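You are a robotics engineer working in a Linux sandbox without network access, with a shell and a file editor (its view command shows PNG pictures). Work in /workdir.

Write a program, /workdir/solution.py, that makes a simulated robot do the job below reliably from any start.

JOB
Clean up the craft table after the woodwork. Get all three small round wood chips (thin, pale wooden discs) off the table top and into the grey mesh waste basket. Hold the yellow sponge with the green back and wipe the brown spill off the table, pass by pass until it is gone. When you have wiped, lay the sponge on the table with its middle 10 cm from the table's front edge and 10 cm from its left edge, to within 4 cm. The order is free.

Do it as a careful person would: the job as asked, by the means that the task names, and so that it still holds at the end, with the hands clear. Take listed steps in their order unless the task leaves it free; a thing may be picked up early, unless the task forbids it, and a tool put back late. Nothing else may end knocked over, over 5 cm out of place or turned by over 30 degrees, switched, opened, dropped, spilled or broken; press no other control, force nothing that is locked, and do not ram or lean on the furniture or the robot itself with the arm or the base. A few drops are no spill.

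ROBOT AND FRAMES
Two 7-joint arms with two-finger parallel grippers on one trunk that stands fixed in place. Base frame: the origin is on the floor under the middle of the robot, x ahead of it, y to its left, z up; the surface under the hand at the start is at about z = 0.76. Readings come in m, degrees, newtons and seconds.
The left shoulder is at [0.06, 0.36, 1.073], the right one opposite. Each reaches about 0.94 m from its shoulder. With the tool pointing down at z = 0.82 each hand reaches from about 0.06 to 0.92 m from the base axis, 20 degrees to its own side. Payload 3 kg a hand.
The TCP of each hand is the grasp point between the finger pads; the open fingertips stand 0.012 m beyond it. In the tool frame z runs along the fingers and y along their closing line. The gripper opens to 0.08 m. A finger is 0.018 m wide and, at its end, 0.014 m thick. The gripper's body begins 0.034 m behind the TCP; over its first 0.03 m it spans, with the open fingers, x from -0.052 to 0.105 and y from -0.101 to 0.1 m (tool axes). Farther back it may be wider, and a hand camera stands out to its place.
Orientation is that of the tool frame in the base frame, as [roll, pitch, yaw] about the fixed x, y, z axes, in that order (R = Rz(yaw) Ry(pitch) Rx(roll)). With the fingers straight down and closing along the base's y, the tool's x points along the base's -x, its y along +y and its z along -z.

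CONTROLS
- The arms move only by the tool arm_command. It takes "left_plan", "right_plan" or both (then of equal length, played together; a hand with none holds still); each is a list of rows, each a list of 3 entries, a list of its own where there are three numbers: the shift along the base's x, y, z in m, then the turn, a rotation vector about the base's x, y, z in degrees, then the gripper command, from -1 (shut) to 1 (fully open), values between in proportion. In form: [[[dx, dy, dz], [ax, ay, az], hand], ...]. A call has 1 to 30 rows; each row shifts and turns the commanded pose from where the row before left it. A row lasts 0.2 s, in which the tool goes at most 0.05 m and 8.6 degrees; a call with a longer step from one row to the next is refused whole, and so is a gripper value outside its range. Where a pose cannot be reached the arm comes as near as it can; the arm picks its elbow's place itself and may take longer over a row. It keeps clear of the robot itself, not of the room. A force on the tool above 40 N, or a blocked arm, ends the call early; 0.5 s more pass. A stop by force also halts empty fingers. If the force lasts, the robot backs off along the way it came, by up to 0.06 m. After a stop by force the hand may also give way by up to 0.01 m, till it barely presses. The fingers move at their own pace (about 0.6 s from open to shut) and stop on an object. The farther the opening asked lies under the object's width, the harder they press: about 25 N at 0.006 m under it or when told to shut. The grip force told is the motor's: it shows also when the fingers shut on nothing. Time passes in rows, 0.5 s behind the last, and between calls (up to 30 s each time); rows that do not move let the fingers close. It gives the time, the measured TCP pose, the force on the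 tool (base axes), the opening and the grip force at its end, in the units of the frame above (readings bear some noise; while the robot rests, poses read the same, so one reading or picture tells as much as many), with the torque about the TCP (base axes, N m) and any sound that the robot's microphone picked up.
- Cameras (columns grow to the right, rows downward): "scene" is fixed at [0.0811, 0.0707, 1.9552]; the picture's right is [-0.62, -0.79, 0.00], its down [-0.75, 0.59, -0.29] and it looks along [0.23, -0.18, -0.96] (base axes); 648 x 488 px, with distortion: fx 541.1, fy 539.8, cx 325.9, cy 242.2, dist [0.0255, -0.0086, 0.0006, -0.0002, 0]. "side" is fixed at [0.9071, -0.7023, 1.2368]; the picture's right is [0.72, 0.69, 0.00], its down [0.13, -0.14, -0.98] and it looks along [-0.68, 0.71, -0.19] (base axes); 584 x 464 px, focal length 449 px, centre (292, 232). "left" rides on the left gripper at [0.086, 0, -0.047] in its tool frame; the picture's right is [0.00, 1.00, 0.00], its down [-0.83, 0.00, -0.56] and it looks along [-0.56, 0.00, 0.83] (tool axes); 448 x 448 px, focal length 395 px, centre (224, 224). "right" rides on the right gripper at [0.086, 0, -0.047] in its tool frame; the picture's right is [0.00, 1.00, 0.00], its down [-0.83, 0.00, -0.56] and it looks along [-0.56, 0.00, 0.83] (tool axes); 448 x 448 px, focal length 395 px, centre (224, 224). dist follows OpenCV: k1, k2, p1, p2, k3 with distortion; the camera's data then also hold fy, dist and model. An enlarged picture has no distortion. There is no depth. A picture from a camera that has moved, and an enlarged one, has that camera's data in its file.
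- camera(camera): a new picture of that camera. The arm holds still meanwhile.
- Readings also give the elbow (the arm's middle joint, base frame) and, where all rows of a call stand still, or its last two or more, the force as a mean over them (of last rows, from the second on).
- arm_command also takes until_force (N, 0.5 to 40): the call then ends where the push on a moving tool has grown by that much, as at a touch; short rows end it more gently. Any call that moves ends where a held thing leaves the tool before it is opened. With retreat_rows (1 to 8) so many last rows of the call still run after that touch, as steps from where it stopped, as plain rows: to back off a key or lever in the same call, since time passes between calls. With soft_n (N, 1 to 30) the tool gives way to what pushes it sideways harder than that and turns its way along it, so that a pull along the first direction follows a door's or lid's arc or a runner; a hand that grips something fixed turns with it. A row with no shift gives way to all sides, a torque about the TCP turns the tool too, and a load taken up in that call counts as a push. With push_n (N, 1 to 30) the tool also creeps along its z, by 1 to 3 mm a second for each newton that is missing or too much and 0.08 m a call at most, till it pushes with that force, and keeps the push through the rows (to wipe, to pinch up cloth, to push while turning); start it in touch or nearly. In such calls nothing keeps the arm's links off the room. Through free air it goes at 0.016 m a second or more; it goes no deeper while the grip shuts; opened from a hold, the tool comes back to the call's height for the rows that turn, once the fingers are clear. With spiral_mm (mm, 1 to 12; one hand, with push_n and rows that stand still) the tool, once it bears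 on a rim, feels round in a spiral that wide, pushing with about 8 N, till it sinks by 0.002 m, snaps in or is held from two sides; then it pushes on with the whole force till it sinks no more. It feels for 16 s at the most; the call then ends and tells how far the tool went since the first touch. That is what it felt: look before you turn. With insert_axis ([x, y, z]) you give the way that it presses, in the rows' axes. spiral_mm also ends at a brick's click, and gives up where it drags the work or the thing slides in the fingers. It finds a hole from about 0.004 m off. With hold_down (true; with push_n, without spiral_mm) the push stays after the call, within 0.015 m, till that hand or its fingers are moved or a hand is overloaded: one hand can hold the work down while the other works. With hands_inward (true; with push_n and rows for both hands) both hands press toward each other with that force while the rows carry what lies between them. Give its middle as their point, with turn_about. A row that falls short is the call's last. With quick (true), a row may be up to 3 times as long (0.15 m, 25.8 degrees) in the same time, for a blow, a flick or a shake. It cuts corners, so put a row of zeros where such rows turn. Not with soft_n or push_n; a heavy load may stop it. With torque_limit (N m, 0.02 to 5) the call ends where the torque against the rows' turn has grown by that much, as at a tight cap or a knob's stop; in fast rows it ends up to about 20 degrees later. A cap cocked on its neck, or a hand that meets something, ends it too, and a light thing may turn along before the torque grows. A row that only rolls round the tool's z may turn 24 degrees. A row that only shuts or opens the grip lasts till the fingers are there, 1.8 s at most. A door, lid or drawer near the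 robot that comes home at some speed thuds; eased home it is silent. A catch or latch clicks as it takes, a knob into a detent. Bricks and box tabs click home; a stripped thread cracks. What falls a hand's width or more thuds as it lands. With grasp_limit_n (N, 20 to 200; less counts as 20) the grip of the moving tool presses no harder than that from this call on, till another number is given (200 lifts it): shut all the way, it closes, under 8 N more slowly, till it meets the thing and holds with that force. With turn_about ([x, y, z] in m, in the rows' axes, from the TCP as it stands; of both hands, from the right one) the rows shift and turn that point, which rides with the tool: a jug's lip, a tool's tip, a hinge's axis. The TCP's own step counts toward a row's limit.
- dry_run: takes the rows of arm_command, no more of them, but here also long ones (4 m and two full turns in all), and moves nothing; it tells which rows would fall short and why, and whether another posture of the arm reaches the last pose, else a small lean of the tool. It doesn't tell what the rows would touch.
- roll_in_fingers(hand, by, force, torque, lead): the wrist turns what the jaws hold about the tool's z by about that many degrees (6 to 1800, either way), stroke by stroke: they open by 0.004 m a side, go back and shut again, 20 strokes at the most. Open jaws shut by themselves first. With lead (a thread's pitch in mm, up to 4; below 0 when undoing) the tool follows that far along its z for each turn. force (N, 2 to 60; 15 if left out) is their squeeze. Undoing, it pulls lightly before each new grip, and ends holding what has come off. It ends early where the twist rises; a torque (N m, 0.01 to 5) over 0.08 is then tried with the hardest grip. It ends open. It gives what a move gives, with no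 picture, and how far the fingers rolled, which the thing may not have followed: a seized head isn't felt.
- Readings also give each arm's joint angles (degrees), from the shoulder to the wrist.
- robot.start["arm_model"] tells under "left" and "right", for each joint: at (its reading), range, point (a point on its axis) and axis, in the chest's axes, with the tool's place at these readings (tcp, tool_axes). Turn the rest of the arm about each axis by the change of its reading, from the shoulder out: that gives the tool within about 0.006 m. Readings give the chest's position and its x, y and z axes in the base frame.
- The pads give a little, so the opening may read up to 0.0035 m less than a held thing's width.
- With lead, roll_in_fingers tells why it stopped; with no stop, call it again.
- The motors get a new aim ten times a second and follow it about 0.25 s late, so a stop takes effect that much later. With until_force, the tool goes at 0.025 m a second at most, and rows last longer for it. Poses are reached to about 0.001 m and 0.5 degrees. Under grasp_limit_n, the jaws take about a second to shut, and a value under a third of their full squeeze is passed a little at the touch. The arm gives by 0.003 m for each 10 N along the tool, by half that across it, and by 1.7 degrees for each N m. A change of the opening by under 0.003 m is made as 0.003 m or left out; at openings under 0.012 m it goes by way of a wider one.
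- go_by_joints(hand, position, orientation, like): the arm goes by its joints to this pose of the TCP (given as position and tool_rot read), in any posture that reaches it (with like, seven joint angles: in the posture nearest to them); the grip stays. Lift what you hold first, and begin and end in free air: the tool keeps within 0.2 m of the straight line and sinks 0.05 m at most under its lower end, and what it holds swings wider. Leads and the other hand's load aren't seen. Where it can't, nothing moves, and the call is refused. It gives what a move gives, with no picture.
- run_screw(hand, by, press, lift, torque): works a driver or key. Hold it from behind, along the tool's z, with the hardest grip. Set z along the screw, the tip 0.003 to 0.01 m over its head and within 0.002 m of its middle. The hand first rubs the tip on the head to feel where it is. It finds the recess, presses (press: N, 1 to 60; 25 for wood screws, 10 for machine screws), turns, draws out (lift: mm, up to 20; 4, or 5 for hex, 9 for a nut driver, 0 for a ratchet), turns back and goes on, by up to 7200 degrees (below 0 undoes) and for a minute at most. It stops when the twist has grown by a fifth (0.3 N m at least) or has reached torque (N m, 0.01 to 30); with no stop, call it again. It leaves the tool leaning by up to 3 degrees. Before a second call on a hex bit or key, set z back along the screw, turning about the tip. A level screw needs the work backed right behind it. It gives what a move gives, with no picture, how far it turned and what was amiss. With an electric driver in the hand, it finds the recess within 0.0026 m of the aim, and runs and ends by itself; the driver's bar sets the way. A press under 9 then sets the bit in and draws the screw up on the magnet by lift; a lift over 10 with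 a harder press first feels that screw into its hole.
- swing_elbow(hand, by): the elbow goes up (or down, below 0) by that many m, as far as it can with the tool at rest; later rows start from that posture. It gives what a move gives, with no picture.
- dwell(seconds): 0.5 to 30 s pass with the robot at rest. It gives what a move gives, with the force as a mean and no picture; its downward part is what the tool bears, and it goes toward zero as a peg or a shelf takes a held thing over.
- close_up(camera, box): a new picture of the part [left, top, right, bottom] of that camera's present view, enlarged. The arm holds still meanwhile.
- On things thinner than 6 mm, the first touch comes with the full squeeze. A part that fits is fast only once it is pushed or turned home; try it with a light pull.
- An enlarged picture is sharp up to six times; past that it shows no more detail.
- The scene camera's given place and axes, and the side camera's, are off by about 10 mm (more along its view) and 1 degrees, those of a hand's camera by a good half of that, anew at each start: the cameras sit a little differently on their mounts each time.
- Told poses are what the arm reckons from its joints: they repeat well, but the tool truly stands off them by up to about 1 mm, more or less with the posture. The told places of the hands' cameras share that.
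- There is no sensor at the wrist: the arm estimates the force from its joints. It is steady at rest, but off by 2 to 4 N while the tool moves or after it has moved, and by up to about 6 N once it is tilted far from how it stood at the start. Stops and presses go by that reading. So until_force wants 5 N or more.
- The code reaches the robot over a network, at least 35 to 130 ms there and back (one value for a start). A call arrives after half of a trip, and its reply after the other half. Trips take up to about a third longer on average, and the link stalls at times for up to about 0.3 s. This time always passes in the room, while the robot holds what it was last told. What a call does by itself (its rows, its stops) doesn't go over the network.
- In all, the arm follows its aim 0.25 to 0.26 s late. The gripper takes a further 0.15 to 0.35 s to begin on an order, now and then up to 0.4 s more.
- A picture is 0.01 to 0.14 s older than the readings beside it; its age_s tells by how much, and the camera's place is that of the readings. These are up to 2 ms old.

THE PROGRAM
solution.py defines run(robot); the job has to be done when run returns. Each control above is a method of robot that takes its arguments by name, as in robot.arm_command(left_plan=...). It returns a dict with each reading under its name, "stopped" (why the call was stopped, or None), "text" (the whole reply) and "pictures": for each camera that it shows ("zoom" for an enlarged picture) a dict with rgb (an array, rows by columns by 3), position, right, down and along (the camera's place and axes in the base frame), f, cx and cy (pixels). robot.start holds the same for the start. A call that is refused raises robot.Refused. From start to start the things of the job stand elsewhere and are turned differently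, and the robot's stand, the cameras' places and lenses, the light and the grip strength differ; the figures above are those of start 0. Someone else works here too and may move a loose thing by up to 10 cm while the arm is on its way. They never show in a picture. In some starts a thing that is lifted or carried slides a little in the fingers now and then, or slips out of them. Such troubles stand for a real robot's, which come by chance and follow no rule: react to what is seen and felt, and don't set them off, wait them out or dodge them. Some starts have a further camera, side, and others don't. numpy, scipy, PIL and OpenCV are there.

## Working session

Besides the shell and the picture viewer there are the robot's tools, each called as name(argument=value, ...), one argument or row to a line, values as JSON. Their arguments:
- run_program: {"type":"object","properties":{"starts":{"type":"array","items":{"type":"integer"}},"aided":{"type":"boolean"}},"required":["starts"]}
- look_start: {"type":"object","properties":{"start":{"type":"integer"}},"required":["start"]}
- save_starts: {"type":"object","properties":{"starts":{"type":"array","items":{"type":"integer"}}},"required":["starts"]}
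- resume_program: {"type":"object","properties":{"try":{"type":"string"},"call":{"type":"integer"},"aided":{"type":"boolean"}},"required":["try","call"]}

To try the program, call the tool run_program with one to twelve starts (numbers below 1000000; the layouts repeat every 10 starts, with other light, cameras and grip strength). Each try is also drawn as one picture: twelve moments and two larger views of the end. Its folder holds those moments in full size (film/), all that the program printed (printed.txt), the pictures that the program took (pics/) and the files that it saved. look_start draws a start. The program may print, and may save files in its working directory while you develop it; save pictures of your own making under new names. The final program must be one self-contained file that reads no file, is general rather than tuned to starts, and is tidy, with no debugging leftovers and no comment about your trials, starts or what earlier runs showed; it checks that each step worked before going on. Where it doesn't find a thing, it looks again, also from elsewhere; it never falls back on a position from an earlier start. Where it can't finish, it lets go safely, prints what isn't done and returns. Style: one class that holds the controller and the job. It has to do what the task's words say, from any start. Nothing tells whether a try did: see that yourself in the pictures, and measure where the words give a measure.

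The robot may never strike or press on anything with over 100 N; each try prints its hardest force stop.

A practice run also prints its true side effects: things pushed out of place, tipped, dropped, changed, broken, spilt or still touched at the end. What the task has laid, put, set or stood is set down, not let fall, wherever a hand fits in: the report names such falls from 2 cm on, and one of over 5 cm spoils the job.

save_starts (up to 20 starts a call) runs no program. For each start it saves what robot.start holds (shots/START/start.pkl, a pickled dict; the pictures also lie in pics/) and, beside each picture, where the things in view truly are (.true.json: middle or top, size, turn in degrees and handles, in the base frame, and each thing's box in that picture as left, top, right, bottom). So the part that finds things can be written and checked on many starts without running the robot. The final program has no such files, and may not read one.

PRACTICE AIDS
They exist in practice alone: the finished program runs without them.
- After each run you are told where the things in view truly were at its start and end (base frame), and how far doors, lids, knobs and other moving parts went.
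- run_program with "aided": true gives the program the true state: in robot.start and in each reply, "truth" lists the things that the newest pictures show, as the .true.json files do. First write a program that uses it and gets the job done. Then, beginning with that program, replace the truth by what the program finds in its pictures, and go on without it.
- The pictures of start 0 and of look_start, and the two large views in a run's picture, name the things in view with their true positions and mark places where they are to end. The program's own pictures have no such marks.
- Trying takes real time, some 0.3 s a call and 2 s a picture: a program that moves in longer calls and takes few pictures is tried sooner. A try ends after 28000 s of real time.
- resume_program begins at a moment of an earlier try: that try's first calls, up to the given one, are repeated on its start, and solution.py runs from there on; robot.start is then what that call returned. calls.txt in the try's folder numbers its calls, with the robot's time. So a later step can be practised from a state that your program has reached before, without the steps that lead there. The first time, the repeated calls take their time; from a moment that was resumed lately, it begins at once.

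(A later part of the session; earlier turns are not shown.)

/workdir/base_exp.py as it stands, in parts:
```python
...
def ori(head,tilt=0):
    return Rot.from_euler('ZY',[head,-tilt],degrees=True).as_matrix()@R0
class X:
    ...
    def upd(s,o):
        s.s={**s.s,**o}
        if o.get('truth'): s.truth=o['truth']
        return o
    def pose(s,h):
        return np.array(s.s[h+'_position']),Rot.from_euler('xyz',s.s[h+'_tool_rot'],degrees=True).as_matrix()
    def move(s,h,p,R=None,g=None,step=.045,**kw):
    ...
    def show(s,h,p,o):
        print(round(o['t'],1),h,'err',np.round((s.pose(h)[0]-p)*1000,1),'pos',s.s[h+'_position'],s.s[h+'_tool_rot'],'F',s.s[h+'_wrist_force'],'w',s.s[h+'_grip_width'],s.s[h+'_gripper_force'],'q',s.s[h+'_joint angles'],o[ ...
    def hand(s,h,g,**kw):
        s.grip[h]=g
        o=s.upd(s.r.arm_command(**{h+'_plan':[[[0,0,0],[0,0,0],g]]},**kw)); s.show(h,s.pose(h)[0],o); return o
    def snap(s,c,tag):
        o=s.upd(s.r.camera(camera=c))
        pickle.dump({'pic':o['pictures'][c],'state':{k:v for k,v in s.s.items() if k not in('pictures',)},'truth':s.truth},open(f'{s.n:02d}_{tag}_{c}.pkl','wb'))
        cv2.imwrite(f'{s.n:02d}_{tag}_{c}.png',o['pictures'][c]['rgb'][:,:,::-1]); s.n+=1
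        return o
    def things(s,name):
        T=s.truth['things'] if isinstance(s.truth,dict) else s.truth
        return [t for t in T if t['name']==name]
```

View /workdir/runs/002_start0/film.png

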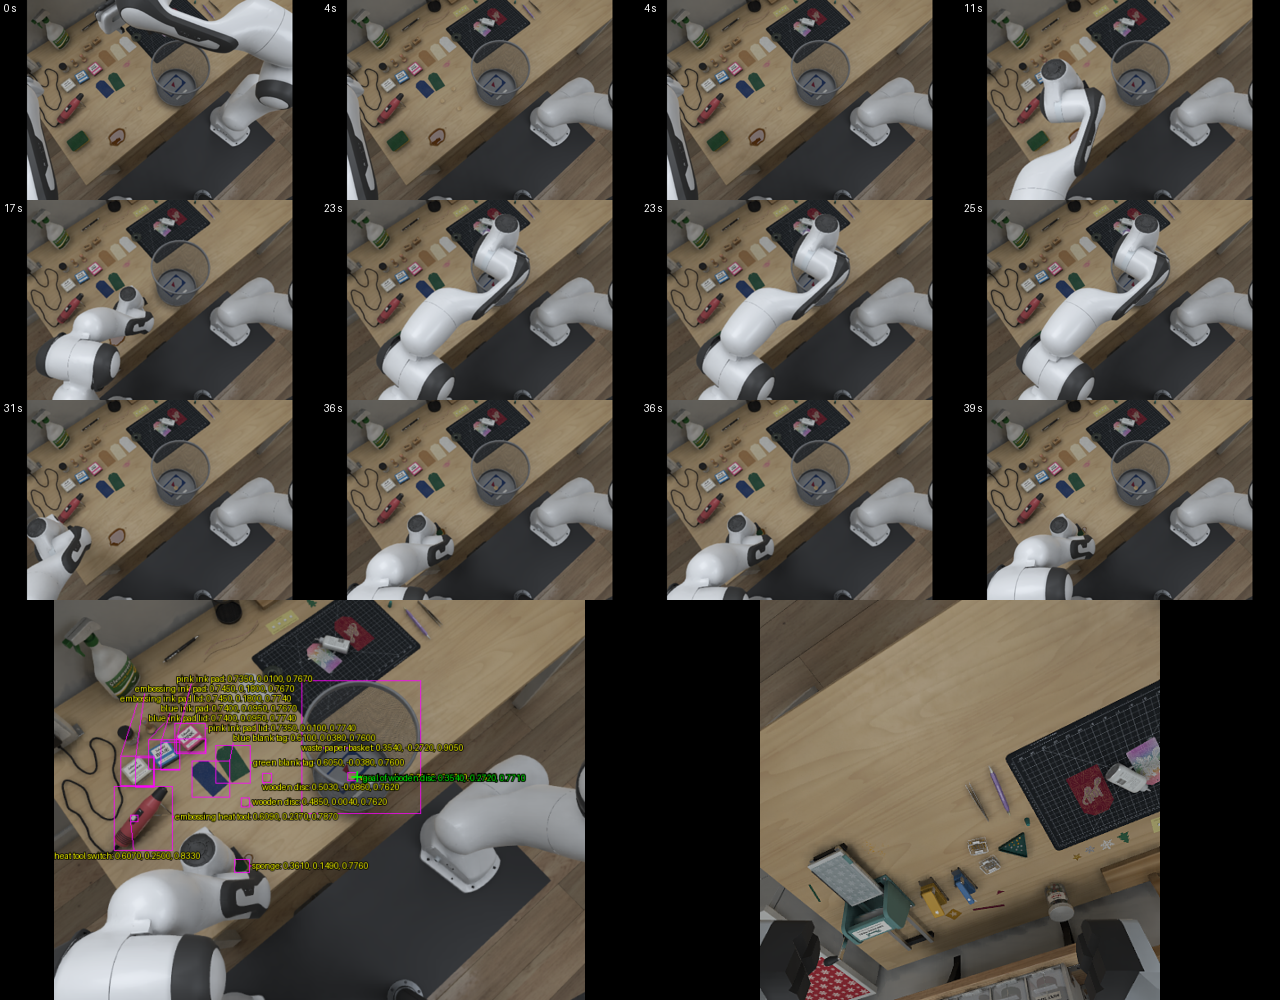

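```bash
cd /workdir; cat > mont.py <<'E'
import sys,cv2,numpy as np,os
out,cols,size=sys.argv[1],int(sys.argv[2]),int(sys.argv[3])
ims=[]
for f in sys.argv[4:]:
    im=cv2.imread(f); k=size/max(im.shape[:2]); im=cv2.resize(im,None,fx=k,fy=k,interpolation=cv2.INTER_AREA)
    c=np.zeros((size,size,3),np.uint8); c[:im.shape[0],:im.shape[1]]=im[:size,:size]
    cv2.putText(c,os.path.basename(f)[:-4],(4,14),0,.45,(0,255,255),1); ims.append(c)
while len(ims)%cols: ims.append(np.zeros_like(ims[0]))
cv2.imwrite(out,np.vstack([np.hstack(ims[i:i+cols]) for i in range(0,len(ims),cols)]))
E
python3 mont.py m.png 4 448 runs/002_start0/{01,02,03,04,05,07,08,09,11,13,15,17}_*.png
```

```text
(no output)
```

View /workdir/m.png

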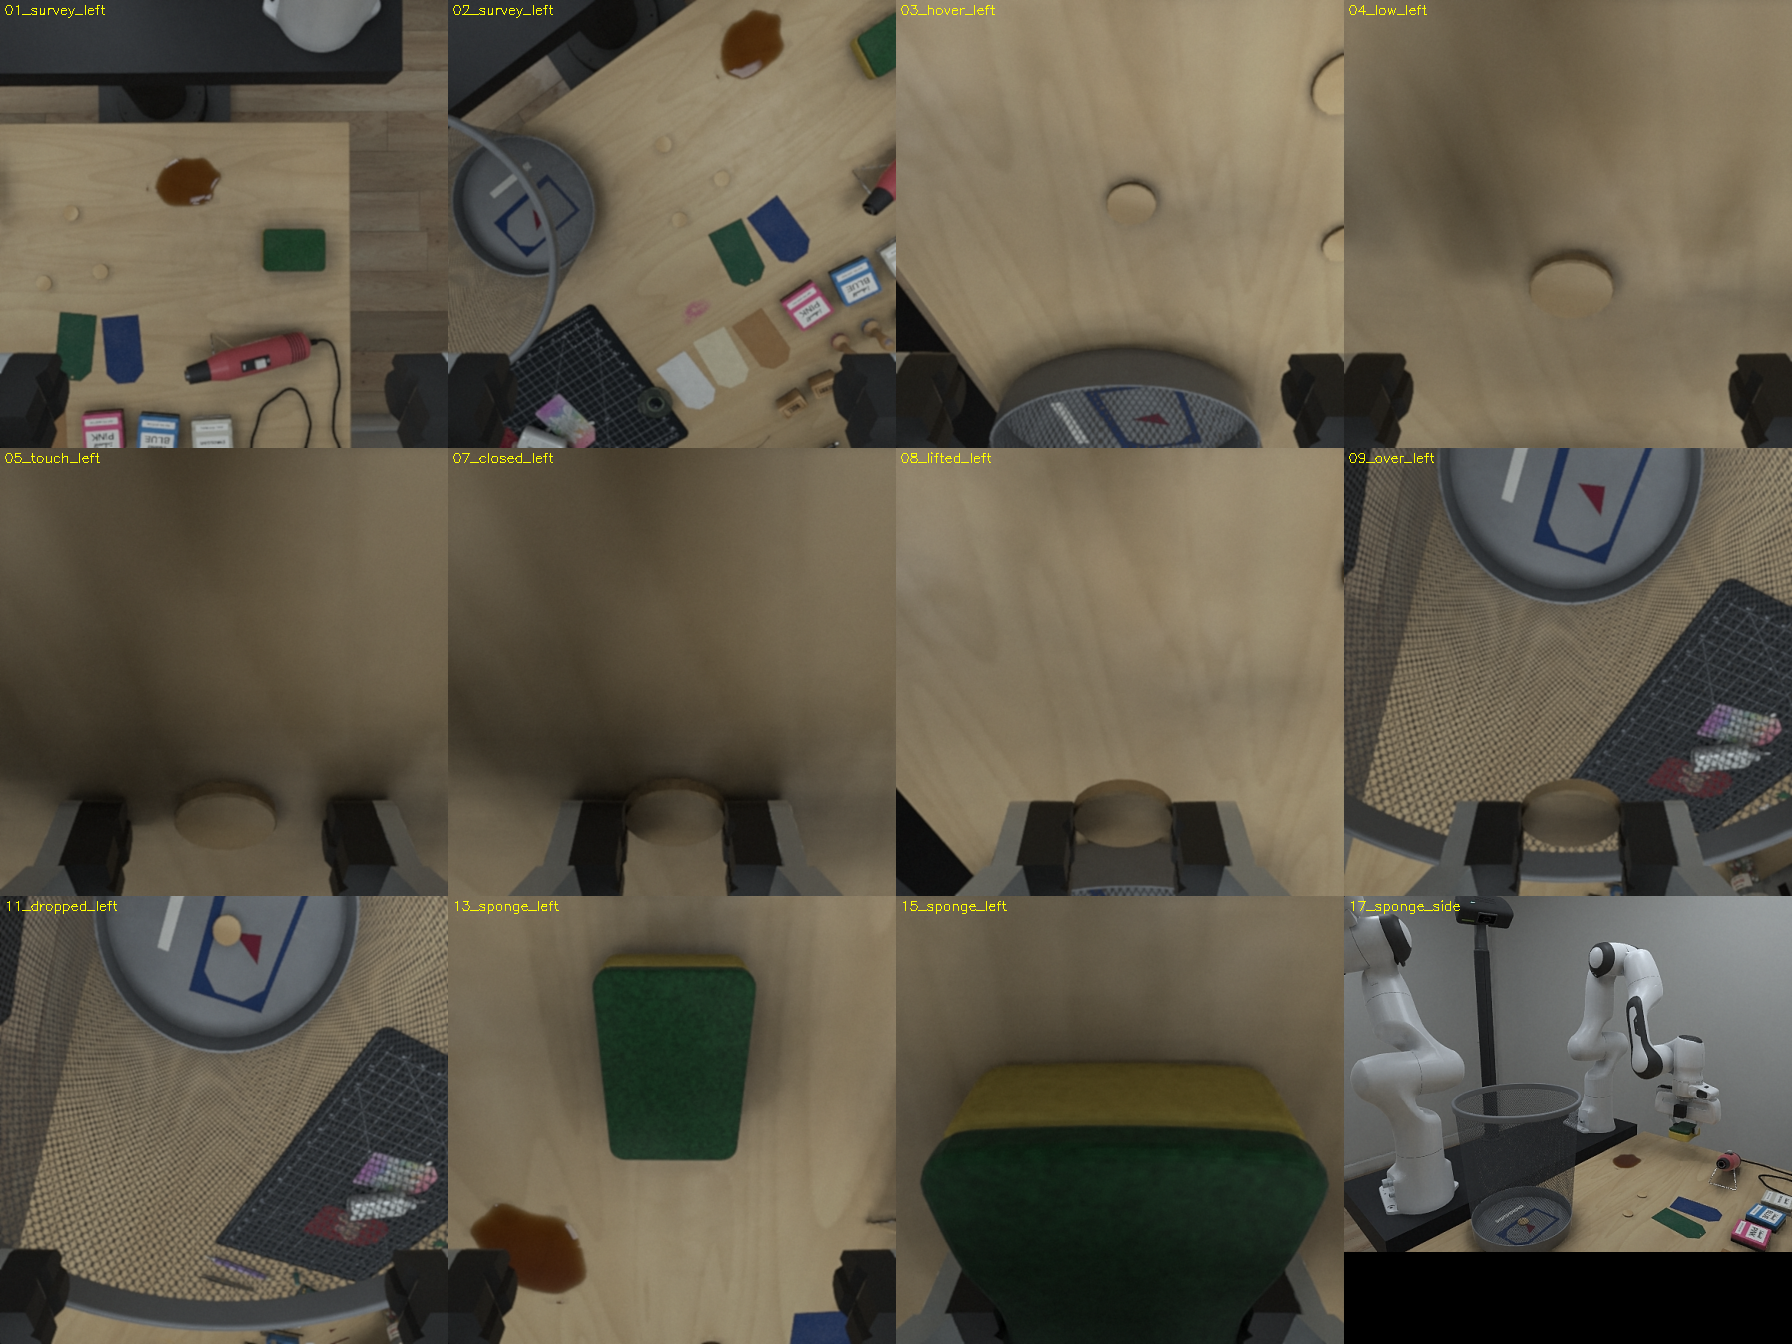

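```bash
cd /workdir; cat base_exp.py > solution.py; cat >> solution.py <<'E'
def rows(x,h,d,n,**kw):
    o=x.upd(x.r.arm_command(**{h+'_plan':[[list(np.array(d)/n),[0,0,0],x.grip[h]]]*n},**kw)); x.show(h,x.pose(h)[0],o); return o
def run(robot):
    x=X(robot)
    S=x.things('sponge')[0]
    o=x.move('right',[.40,-.12,1.28],ori(70,-10))
    x.move('left',[.45,.3,1.1],ori(-30))
    x.move('left',[.5,.15,.80],ori(-30))
    x.move('left',[.5,.15,.777],ori(-30))
    rows(x,'left',[0,0,-.010],14,until_force=5)
    x.move('left',[.5,.15,.90],ori(-30))
    c=np.array(S['centre'])
    x.move('left',[c[0],c[1],.9],ori(-90))
    x.move('left',[c[0],c[1],.783],ori(-90))
    x.hand('left',0.1); x.snap('left','sponge')
    x.move('left',[c[0],c[1],.85]);
    x.snap('right','before')
    for k in range(4):
        x.move('left',[.45,.15,.82],ori(-90))
        x.move('left',[.45,.15,.79],ori(-90))
        rows(x,'left',[0,0,-.015],12,until_force=5)
        rows(x,'left',[0,0,0],5,push_n=8)
        if k==0:x.snap('side','press')
        rows(x,'left',[-.08,0,0],8,push_n=8)
        if k==0:x.snap('side','mid');x.snap('left','mid')
        rows(x,'left',[-.08,0,0],8,push_n=8)
        p,_=x.pose('left')
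        x.move('left',p+[0,0,.05])
        x.move('left',[.45,.35,.9])
        x.snap('right','after')
    for p in ([.30,.35,.785],[.30,.25,.785],[.32,.35,.785]):
        p0,_=x.pose('left')
        print(robot.dry_run(left_plan=[[list(np.array(p)-p0),[0,0,0],.1]])['text'])
    x.move('left',[.35,.3,.82]);x.move('left',[.35,.3,.783]);x.hand('left',1);x.move('left',[.35,.3,.9]);x.snap('left','end')
    x.move('left',[.4,.15,1.0],ori(0,-30));x.snap('left','end')
E
```

```text
(no output)
```

run_program(
  starts=[0],
  aided=true,
)

```text
start 0: the program ran to its end; ended at 86 s after 61 calls; force stops 0; side effects: none; picture: runs/003_start0/film.png
truly, at the start (base frame, m): wooden disc middle [0.392, -0.042, 0.762], turned 157.0 degrees; waste paper basket middle [0.354, -0.272, 0.905], turned 179.0 degrees; wooden disc middle [0.503, -0.086, 0.762], turned -33.0 degrees; wooden disc middle [0.485, 0.004, 0.762], turned -165.0 degrees; sponge middle [0.451, 0.306, 0.776]; table front strip top [0.385, -0.5, 0.76], turned -90.0 degrees
truly, at the end (base frame, m): wooden disc middle [0.392, -0.042, 0.762], turned 157.0 degrees; waste paper basket middle [0.354, -0.272, 0.905], turned 179.0 degrees; wooden disc middle [0.503, -0.086, 0.762], turned -33.0 degrees; wooden disc middle [0.485, 0.004, 0.762], turned -165.0 degrees; sponge middle [0.35, 0.3, 0.776]; heat tool switch middle [0.607, 0.25, 0.833], slid to -0.0 (shut 0.0, open 0.01); embossing heat tool middle [0.609, 0.237, 0.787], turned -82.0 degrees; blue blank tag middle [0.61, 0.038, 0.76], turned -85.0 degrees; green blank tag middle [0.605, -0.038, 0.76], turned -96.0 degrees; blue ink pad lid middle [0.74, 0.095, 0.774], turned -95.0 degrees; embossing ink pad lid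 middle [0.745, 0.18, 0.774], turned -87.0 degrees; blue ink pad middle [0.74, 0.095, 0.767], turned -95.0 degrees; embossing ink pad middle [0.745, 0.18, 0.767], turned -87.0 degrees; pink ink pad lid middle [0.735, 0.01, 0.774], turned -86.0 degrees; pink ink pad middle [0.735, 0.01, 0.767], turned -86.0 degrees
truly, parts that move: heat tool switch slides from 0 (shut) to 10 (open) mm: -0 at the start, -0 to -0 on the way, -0 at the end
 [0.8 0.6 0.5] pos [0.4508, 0.1506, 0.8205] [180.0, 0.1, 90.1] F [0.6, 0.5, -2.9] w 0.0449 6.2 q [52.7, 14.1, -21.8, 147.5, 15.5, 20.0, -73.0] None []
63.6 left err [ 0.5 -1.2 -0.6] pos [0.4505, 0.1488, 0.7894] [-179.9, -0.1, 89.7] F [1.1, 1.1, -1.2] w 0.0449 5.9 q [49.3, 19.6, -17.0, 146.0, 20.6, 16.3, -76.9] None []
66.4 left err [0. 0. 0.] pos [0.4507, 0.1485, 0.78] [-179.9, 0.0, 89.7] F [1.0, -1.0, 0.8] w 0.0451 6.2 q [48.0, 21.3, -15.4, 145.5, 21.9, 15.0, -77.9] stopped in row 11 (left hand): the force on the tool changed by as much as was asked; the commanded pose now lies on the row's line, as far along as the tool got []
68.0 left err [0. 0. 0.] pos [0.4507, 0.1483, 0.7768] [179.9, 0.0, 89.7] F [0.7, 0.6, 6.5] w 0.0454 6.8 q [47.5, 21.8, -14.7, 145.4, 22.4, 14.3, -78.2] None []
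70.2 left err [0. 0. 0.] pos [0.3738, 0.1474, 0.7766] [179.4, 0.1, 90.0] F [6.4, 0.7, 6.8] w 0.0456 7.6 q [51.5, 16.3, -11.4, 157.1, 24.1, 6.9, -73.4] None []
72.4 left err [0. 0. 0.] pos [0.2935, 0.1475, 0.7762] [179.3, 0.1, 89.9] F [8.1, 1.2, 9.7] w 0.0458 8.1 q [53.1, 12.0, -2.6, 167.3, 29.2, 0.1, -68.7] None []
73.5 left err [-3.5  0.6 -3.8] pos [0.29, 0.1481, 0.8224] [179.9, -0.5, 89.9] F [0.9, 0.0, -2.6] w 0.0449 6.2 q [74.3, -2.1, -33.9, 170.9, -8.6, 11.2, -41.2] None []
75.4 left err [-0.2  0.9  0.3] pos [0.4498, 0.3509, 0.9003] [-180.0, -0.3, 90.0] F [0.5, -1.0, -1.3] w 0.0449 6.4 q [51.9, -12.9, -54.0, 157.2, -20.5, 32.1, -73.9] None []
every row is in reach
every row is in reach
left hand would fall short: row 1 (row 1: joint 4 at its end (1 is at the shoulder); short by 0.041 m and 0.0 degrees; another posture of the arm reaches the last pose)
77.2 left err [ 0.2 -0.3 -1.4] pos [0.3502, 0.2997, 0.8186] [179.8, -0.5, 90.0] F [0.9, 0.3, -2.6] w 0.0449 5.9 q [55.2, -3.5, -49.1, 173.2, -19.5, 9.5, -64.6] None []
78.6 left err [ 0.6 -0.6  1.6] pos [0.3506, 0.2994, 0.7846] [-180.0, -0.2, 89.9] F [1.5, 0.5, -2.5] w 0.0449 5.6 q [48.3, 10.3, -21.9, 167.8, 52.9, 4.5, -116.2] None []
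79.8 left err [0. 0. 0.] pos [0.3506, 0.2993, 0.7846] [-180.0, -0.3, 89.9] F [1.4, 0.3, -2.3] w 0.08 0.1 q [48.4, 10.3, -22.0, 167.8, 52.7, 4.5, -116.1] None []
83.2 left err [-0.2  0.  -0.3] pos [0.3498, 0.3, 0.8997] [-180.0, -0.2, 89.9] F [-0.1, 0.1, -3.2] w 0.08 0.1 q [131.0, 68.2, -102.4, 167.7, 73.0, 71.1, -126.4] None []
86.2 left err [0.8 0.7 0.6] pos [0.4008, 0.1507, 1.0006] [179.9, -29.9, -179.9] F [0.1, 0.8, -3.0] w 0.08 0.0 q [108.0, 70.7, -103.2, 125.8, 55.8, 116.9, -22.4] None []
```

```bash
cd /workdir; cut -c1-215 runs/003_start0/printed.txt | head -18; python3 mont.py m.png 4 448 runs/003_start0/[0-9][0-9]_*.png
```

```text
2.4 right err [-0.1 -0.2  0.8] pos [0.3999, -0.1202, 1.2808] [-180.0, -10.1, -109.5] F [-1.0, -0.2, 2.8] w 0.08 0.1 q [27.1, -18.6, 8.8, 106.0, -3.1, 100.7, -35.6] None []
4.0 left err [ 0.1 -0.4  0.3] pos [0.4501, 0.2996, 1.1003] [-179.7, 0.0, 149.9] F [-0.2, 0.9, -0.7] w 0.08 0.1 q [11.4, -28.2, -2.4, 142.5, -1.0, 65.8, -20.5] None []
6.2 left err [-0.8 -0.2  0.6] pos [0.4992, 0.1498, 0.8006] [179.7, 0.0, 150.1] F [0.2, -0.2, -1.2] w 0.08 0.1 q [19.9, 20.8, 4.8, 139.0, -5.8, 20.2, 0.0] None []
7.0 left err [ 0.4  0.3 -0.3] pos [0.5004, 0.1503, 0.7767] [179.8, 0.1, 150.1] F [0.7, 0.9, -2.2] w 0.08 0.1 q [20.4, 24.8, 4.1, 138.0, -6.5, 17.3, 0.5] None []
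9.2 left err [0. 0. 0.] pos [0.5004, 0.1501, 0.7722] [179.8, 0.1, 150.1] F [0.2, -0.2, -1.9] w 0.08 0.0 q [20.4, 25.4, 4.0, 137.9, -6.6, 16.7, 0.5] stopped in row 8 (left hand): the force on the tool changed by as m
10.4 left err [ 0.2  0.9 -0.1] pos [0.5002, 0.1509, 0.8999] [-179.8, 0.0, 150.1] F [0.3, -0.4, -1.6] w 0.08 0.1 q [17.5, 6.1, 7.8, 139.8, -1.2, 34.1, -3.7] None []
12.6 left err [ 0.2 -0.1  0.6] pos [0.4512, 0.3059, 0.9006] [179.9, 0.2, 89.5] F [0.3, 0.5, -1.4] w 0.08 0.0 q [9.1, -7.4, -1.4, 157.1, 0.0, 30.2, -82.7] None []
13.8 left err [ 0.6 -0.7 -0.3] pos [0.4516, 0.3053, 0.7827] [-179.9, -0.3, 90.2] F [0.5, 0.4, -0.1] w 0.08 0.1 q [9.7, 15.6, -1.5, 155.1, 0.5, 9.6, -81.9] None []
15.1 left err [0. 0. 0.] pos [0.4512, 0.3057, 0.783] [-179.9, -0.3, 90.2] F [0.9, 0.3, -0.4] w 0.0449 5.9 q [9.7, 15.4, -1.5, 155.2, 0.4, 9.5, -81.9] None []
15.9 left err [  0.   -0.6 -59.5] pos [0.451, 0.3054, 0.7905] [-179.9, -0.4, 90.2] F [0.8, 0.2, -2.7] w 0.0454 5.6 q [9.8, 13.8, -1.6, 155.6, 0.2, 10.7, -81.8] stopped in row 1 (left hand): the held thing left the t
17.5 left err [-0.5 -0.5 -0.1] pos [0.4495, 0.1495, 0.8199] [-179.8, 0.0, 90.1] F [0.5, 0.9, -1.2] w 0.0447 5.7 q [24.8, 12.9, 3.2, 147.9, -1.7, 19.5, -60.4] stopped in row 4 (left hand): the held thing left the too
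18.3 left err [-0.4  0.4  0.2] pos [0.4496, 0.1504, 0.7902] [-179.7, 0.1, 90.1] F [-0.3, 0.5, -1.3] w 0.0449 5.7 q [24.9, 18.3, 2.8, 146.9, -2.5, 15.1, -60.0] None []
21.2 left err [0. 0. 0.] pos [0.4501, 0.15, 0.781] [-179.8, 0.1, 90.1] F [0.3, -0.2, 1.9] w 0.0451 6.4 q [25.0, 20.0, 2.6, 146.5, -2.9, 13.7, -59.7] stopped in row 12 (left hand): the force on the tool changed by as
22.8 left err [0. 0. 0.] pos [0.4506, 0.1501, 0.7788] [-179.9, 0.2, 90.1] F [-0.2, -0.5, 6.2] w 0.0454 6.3 q [25.0, 20.3, 2.6, 146.4, -2.9, 13.3, -59.7] None []
25.1 left err [0. 0. 0.] pos [0.373, 0.1492, 0.7773] [179.6, 0.3, 90.1] F [7.1, 0.2, 7.4] w 0.0454 6.9 q [31.0, 15.3, 1.8, 158.3, -4.3, 5.8, -52.8] None []
27.5 left err [0. 0. 0.] pos [0.2931, 0.149, 0.7771] [179.6, 0.4, 90.2] F [6.9, 0.5, 8.4] w 0.0456 7.3 q [41.1, 11.2, 0.0, 168.9, -4.0, -0.6, -44.9] None []
28.5 left err [-3.3  1.3 -5.2] pos [0.2898, 0.1503, 0.8219] [180.0, 0.1, 90.2] F [0.1, 0.9, -2.0] w 0.0449 6.3 q [37.1, -1.9, 5.7, 171.5, 1.5, 10.4, -48.5] None []
30.3 left err [0.4 0.8 1. ] pos [0.4504, 0.3508, 0.901] [-179.9, 0.2, 90.1] F [-0.1, 0.6, -1.9] w 0.0449 6.3 q [18.1, -8.4, -17.7, 157.6, -4.5, 30.7, -85.4] None []
```

View /workdir/m.png

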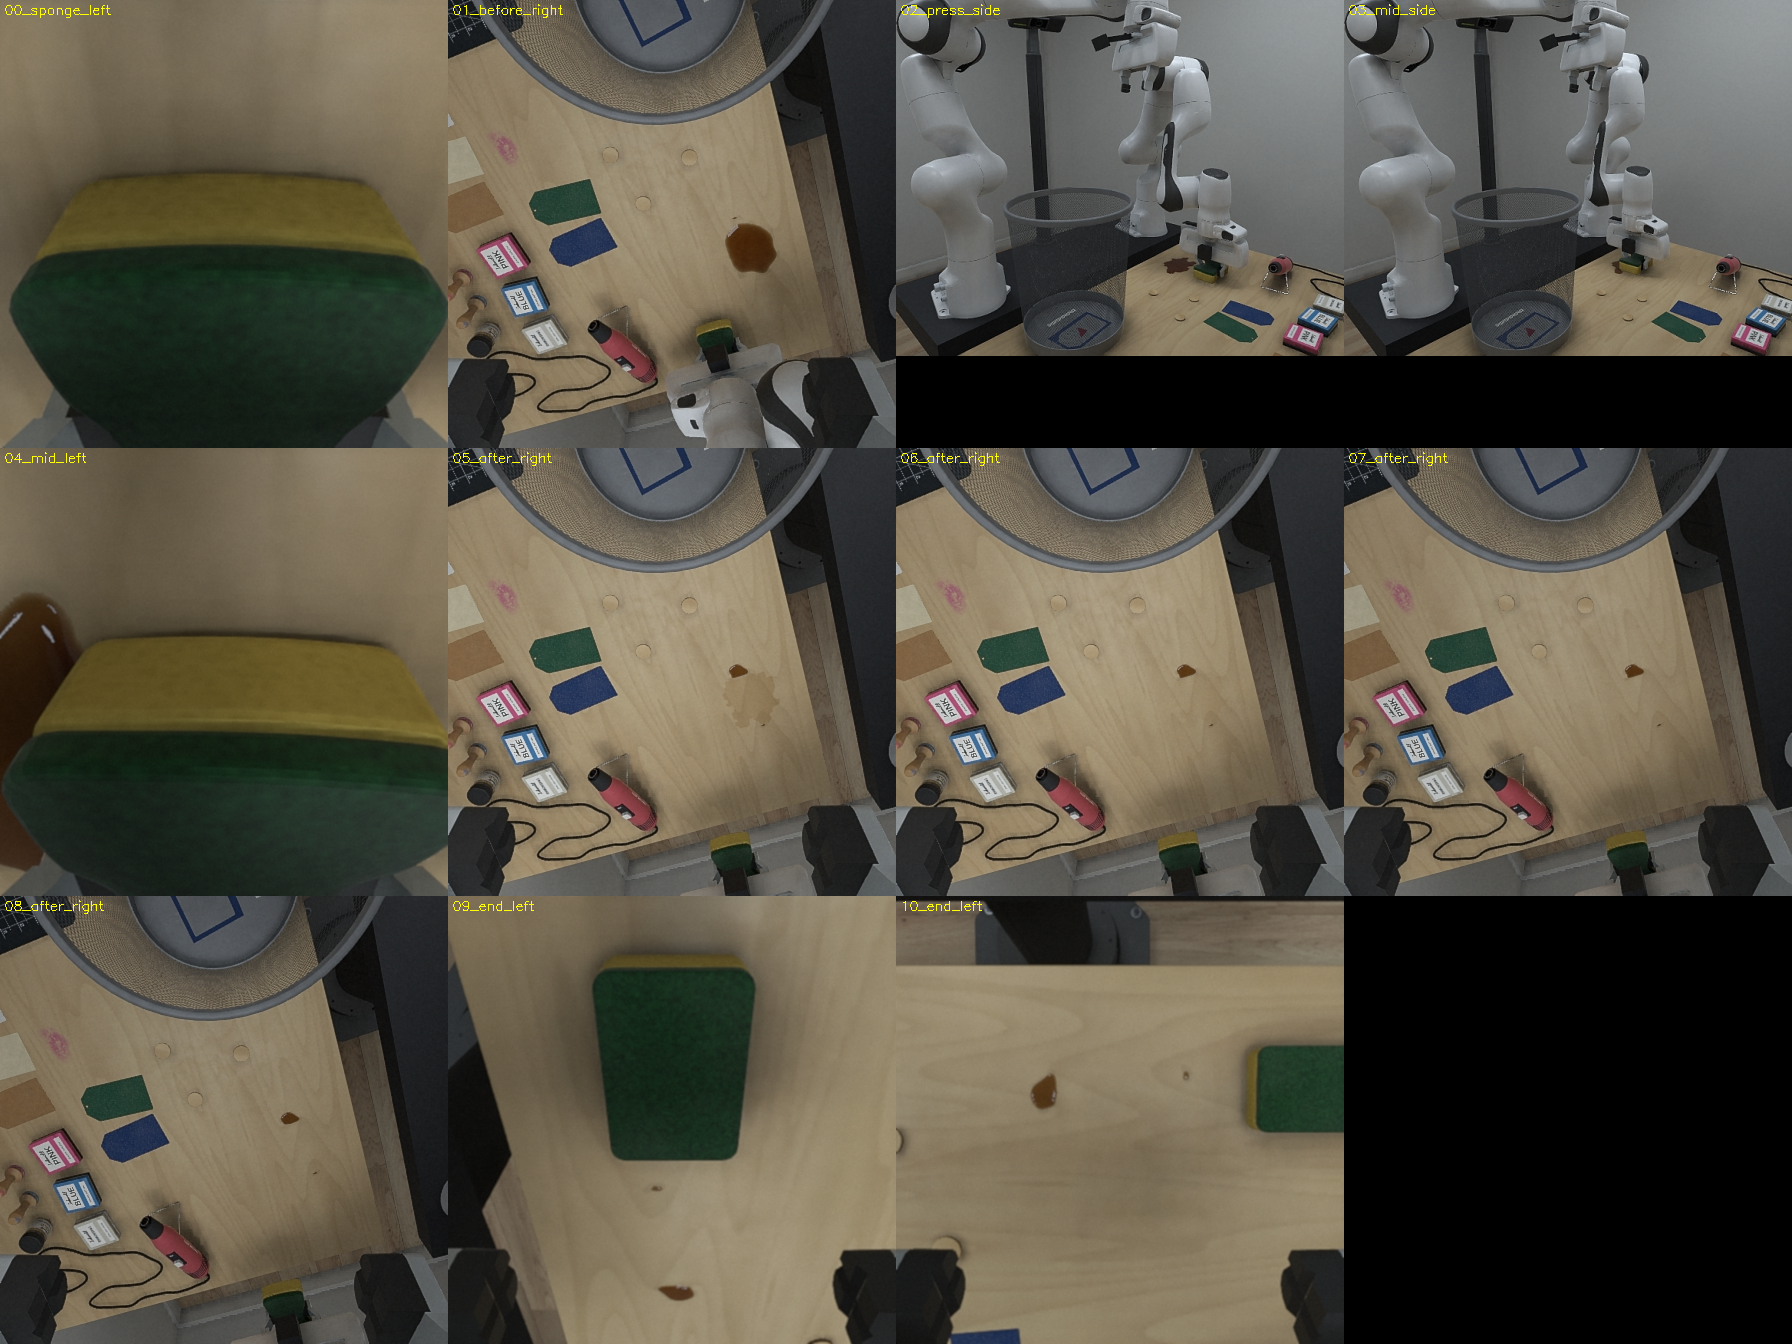

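```bash
cd /workdir; grep -h "held thing" runs/003_start0/printed.txt | cut -c150-; cat > kin.py <<'E'
import numpy as np
from scipy.spatial.transform import Rotation as Rot
CHEST=np.array([0,0,1.073])
def fk(m,q):
    q=np.atleast_2d(q); n=len(q)
    R=np.tile(np.eye(3),(n,1,1)); t=np.tile(CHEST,(n,1)); P=[];A=[]
    for j in range(7):
        p,a=np.array(m['point'][j]),np.array(m['axis'][j]); a=a/np.linalg.norm(a)
        P.append(R@p+t);A.append(R@a)
        R=R@Rot.from_rotvec(np.radians(q[:,j]-m['at'][j])[:,None]*a).as_matrix()
        t=P[-1]-R@p
    return R@np.array(m['tcp'])+t,R@np.array(m['tool_axes']).T,np.stack(P,1),np.stack(A,1)
def ik(m,q,p,R,it=20):
    q=np.atleast_2d(q).astype(float).copy()
    for _ in range(it):
        t,Rt,P,A=fk(m,q)
        e=np.hstack([p-t,Rot.from_matrix(R@Rt.transpose(0,2,1)).as_rotvec()])
        J=np.concatenate([np.cross(A,t[:,None]-P),A],2)
        dq=(J@np.linalg.solve(J.transpose(0,2,1)@J+1e-5*np.eye(6),e[...,None]))[...,0]
        q+=np.degrees(dq)
    return q
def spheres(m,q,side):
    t,R,P,A=fk(m,q)
    W=P[:,5]; n=-side*A[:,5]; z=R[:,:,2]; fore=A[:,4]*np.sign(np.sum(A[:,4]*(W-P[:,3]),1))[:,None]
    top=t-0.207*z
    S=[]
    for s,b,r in ((0,0,.055),(.045,0,.055),(.085,0,.052),(.09,.05,.048),(.085,.1,.048),(.07,.15,.052),(.04,.2,.062),(0,.26,.062),(0,.33,.065)):
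        S.append((W+s*n-b*fore,r))
    for s in(-.06,.06): S.append((P[:,3]+s*A[:,3],.075))
    S.append(((W+top)/2-.02*z,.055))
    for x,y,zz,r in ((0,0,-.25,.052),(0,0,-.207,.052),(0,0,-.16,.05),(0,0,-.12,.05),(-.06,0,-.125,.033),(0,0,-.068,.042),(0,.04,-.068,.042),(0,-.04,-.068,.042),(0,.07,-.068,.042),(0,-.07,-.068,.042),(.086,0,-.052,.027),(.05,0,-.07,.03),(0,.03,-.01,.022),(0,-.03,-.01,.022)):
        S.append((t+R@np.array([x,y,zz]),r))
    return np.stack([s[0] for s in S],1),np.array([s[1] for s in S])
E
cat > t1.py <<'E'
from kin import *; import pickle,cv2,glob
from base_exp import ori
s=pickle.load(open('shots/0/start.pkl','rb')); M=s['arm_model']; m=M['left']
seq=[([.3926,.0192,1.0995],(-99.6,4.5),[23.1,-16.0,19.9,131.3,10.4,61.6,-62.0]),([.3923,-.0121,.8802],(-99,5.4),[24.6,10.4,22.4,140.0,0.9,27.3,-53.2]),([.3925,-.0419,.773],(-99.5,4.9),[32.9,29.3,14.6,133.1,-11.6,15.8,-42.9]),([.3917,-.0116,.8497],(-99.5,5),[24.0,15.1,22.3,140.0,-4.4,23.1,-49.9]),([.3923,-.0132,1.0999],(-99.5,5),[21.1,-12.2,24.6,127.4,10.3,61.2,-58.9]),([.3541,-.2715,1.0998],(-64.7,4.8),[39.8,26.4,32.1,83.3,-14.8,69.6,8.5]),([.4505,.1995,1.1002],(0,0),[10.6,-23.7,10.7,138.5,4.6,64.8,18.4])]
for a,b in zip(seq,seq[1:]):
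    q=np.array(a[2]); print('fk err',np.round((fk(m,q)[0][0]-a[0])*1000,1))
    for u in np.linspace(0,1,20):
        q=ik(m,q,np.array(a[0])*(1-u)+np.array(b[0])*u,ori(*(np.array(a[1])*(1-u)+np.array(b[1])*u)),3)
    print(np.round(q[0],1),b[2])
ims=[]
for f in ['runs/002_start0/06_touch_side.pkl','runs/002_start0/10_over_side.pkl','runs/002_start0/12_dropped_scene.pkl','runs/003_start0/01_before_right.pkl']:
    d=pickle.load(open(f,'rb')); pic=d['pic']; im=cv2.resize(pic['rgb'][:,:,::-1],None,fx=1.5,fy=1.5)
    for h,side in(('left',1),('right',-1)):
        C,r=spheres(M[h],d['state'][h+'_joint angles'],side)
        for c,rr in zip(C[0],r):
            v=c-pic['position']; z=v@pic['along']
            if z>.2: cv2.circle(im,(int(1.5*(pic['cx']+pic['f']*(v@pic['right'])/z)),int(1.5*(pic['cy']+pic['f']*(v@pic['down'])/z))),int(1.5*pic['f']*rr/z),(0,255,0),1)
    c=np.zeros((732,972,3),np.uint8); c[:im.shape[0],:im.shape[1]]=im; ims.append(c)
cv2.imwrite('m.png',np.vstack([np.hstack(ims[:2]),np.hstack(ims[2:])]))
E
python3 t1.py
```

```text
.7, -81.8] stopped in row 1 (left hand): the held thing left the tool; the commanded pose is now the measured one []
, -60.4] stopped in row 4 (left hand): the held thing left the tool; the commanded pose is now the measured one []
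fk err [0.1 0.3 0.6]
[ 24.6  10.3  22.4 140.1   0.8  27.1 -53.1] [24.6, 10.4, 22.4, 140.0, 0.9, 27.3, -53.2]
fk err [-0.2  0.1 -0.6]
[ 33.6  29.2  14.  133.1 -10.5  15.8 -43.7] [32.9, 29.3, 14.6, 133.1, -11.6, 15.8, -42.9]
fk err [-0.5  0.   0. ]
[ 24.5  15.   21.9 139.9  -3.9  23.1 -50.4] [24.0, 15.1, 22.3, 140.0, -4.4, 23.1, -49.9]
fk err [ 0.3  0.7 -0.3]
[ 21.1 -12.2  24.6 127.4  10.4  61.2 -59. ] [21.1, -12.2, 24.6, 127.4, 10.3, 61.2, -58.9]
fk err [-0.3 -0.1 -0.2]
[ 39.8  26.3  32.1  83.4 -14.9  69.6   8.5] [39.8, 26.4, 32.1, 83.3, -14.8, 69.6, 8.5]
fk err [-0.4 -0.5 -0.3]
[ 10.8 -23.6  10.5 138.3   4.6  65.   18.5] [10.6, -23.7, 10.7, 138.5, 4.6, 64.8, 18.4]
```

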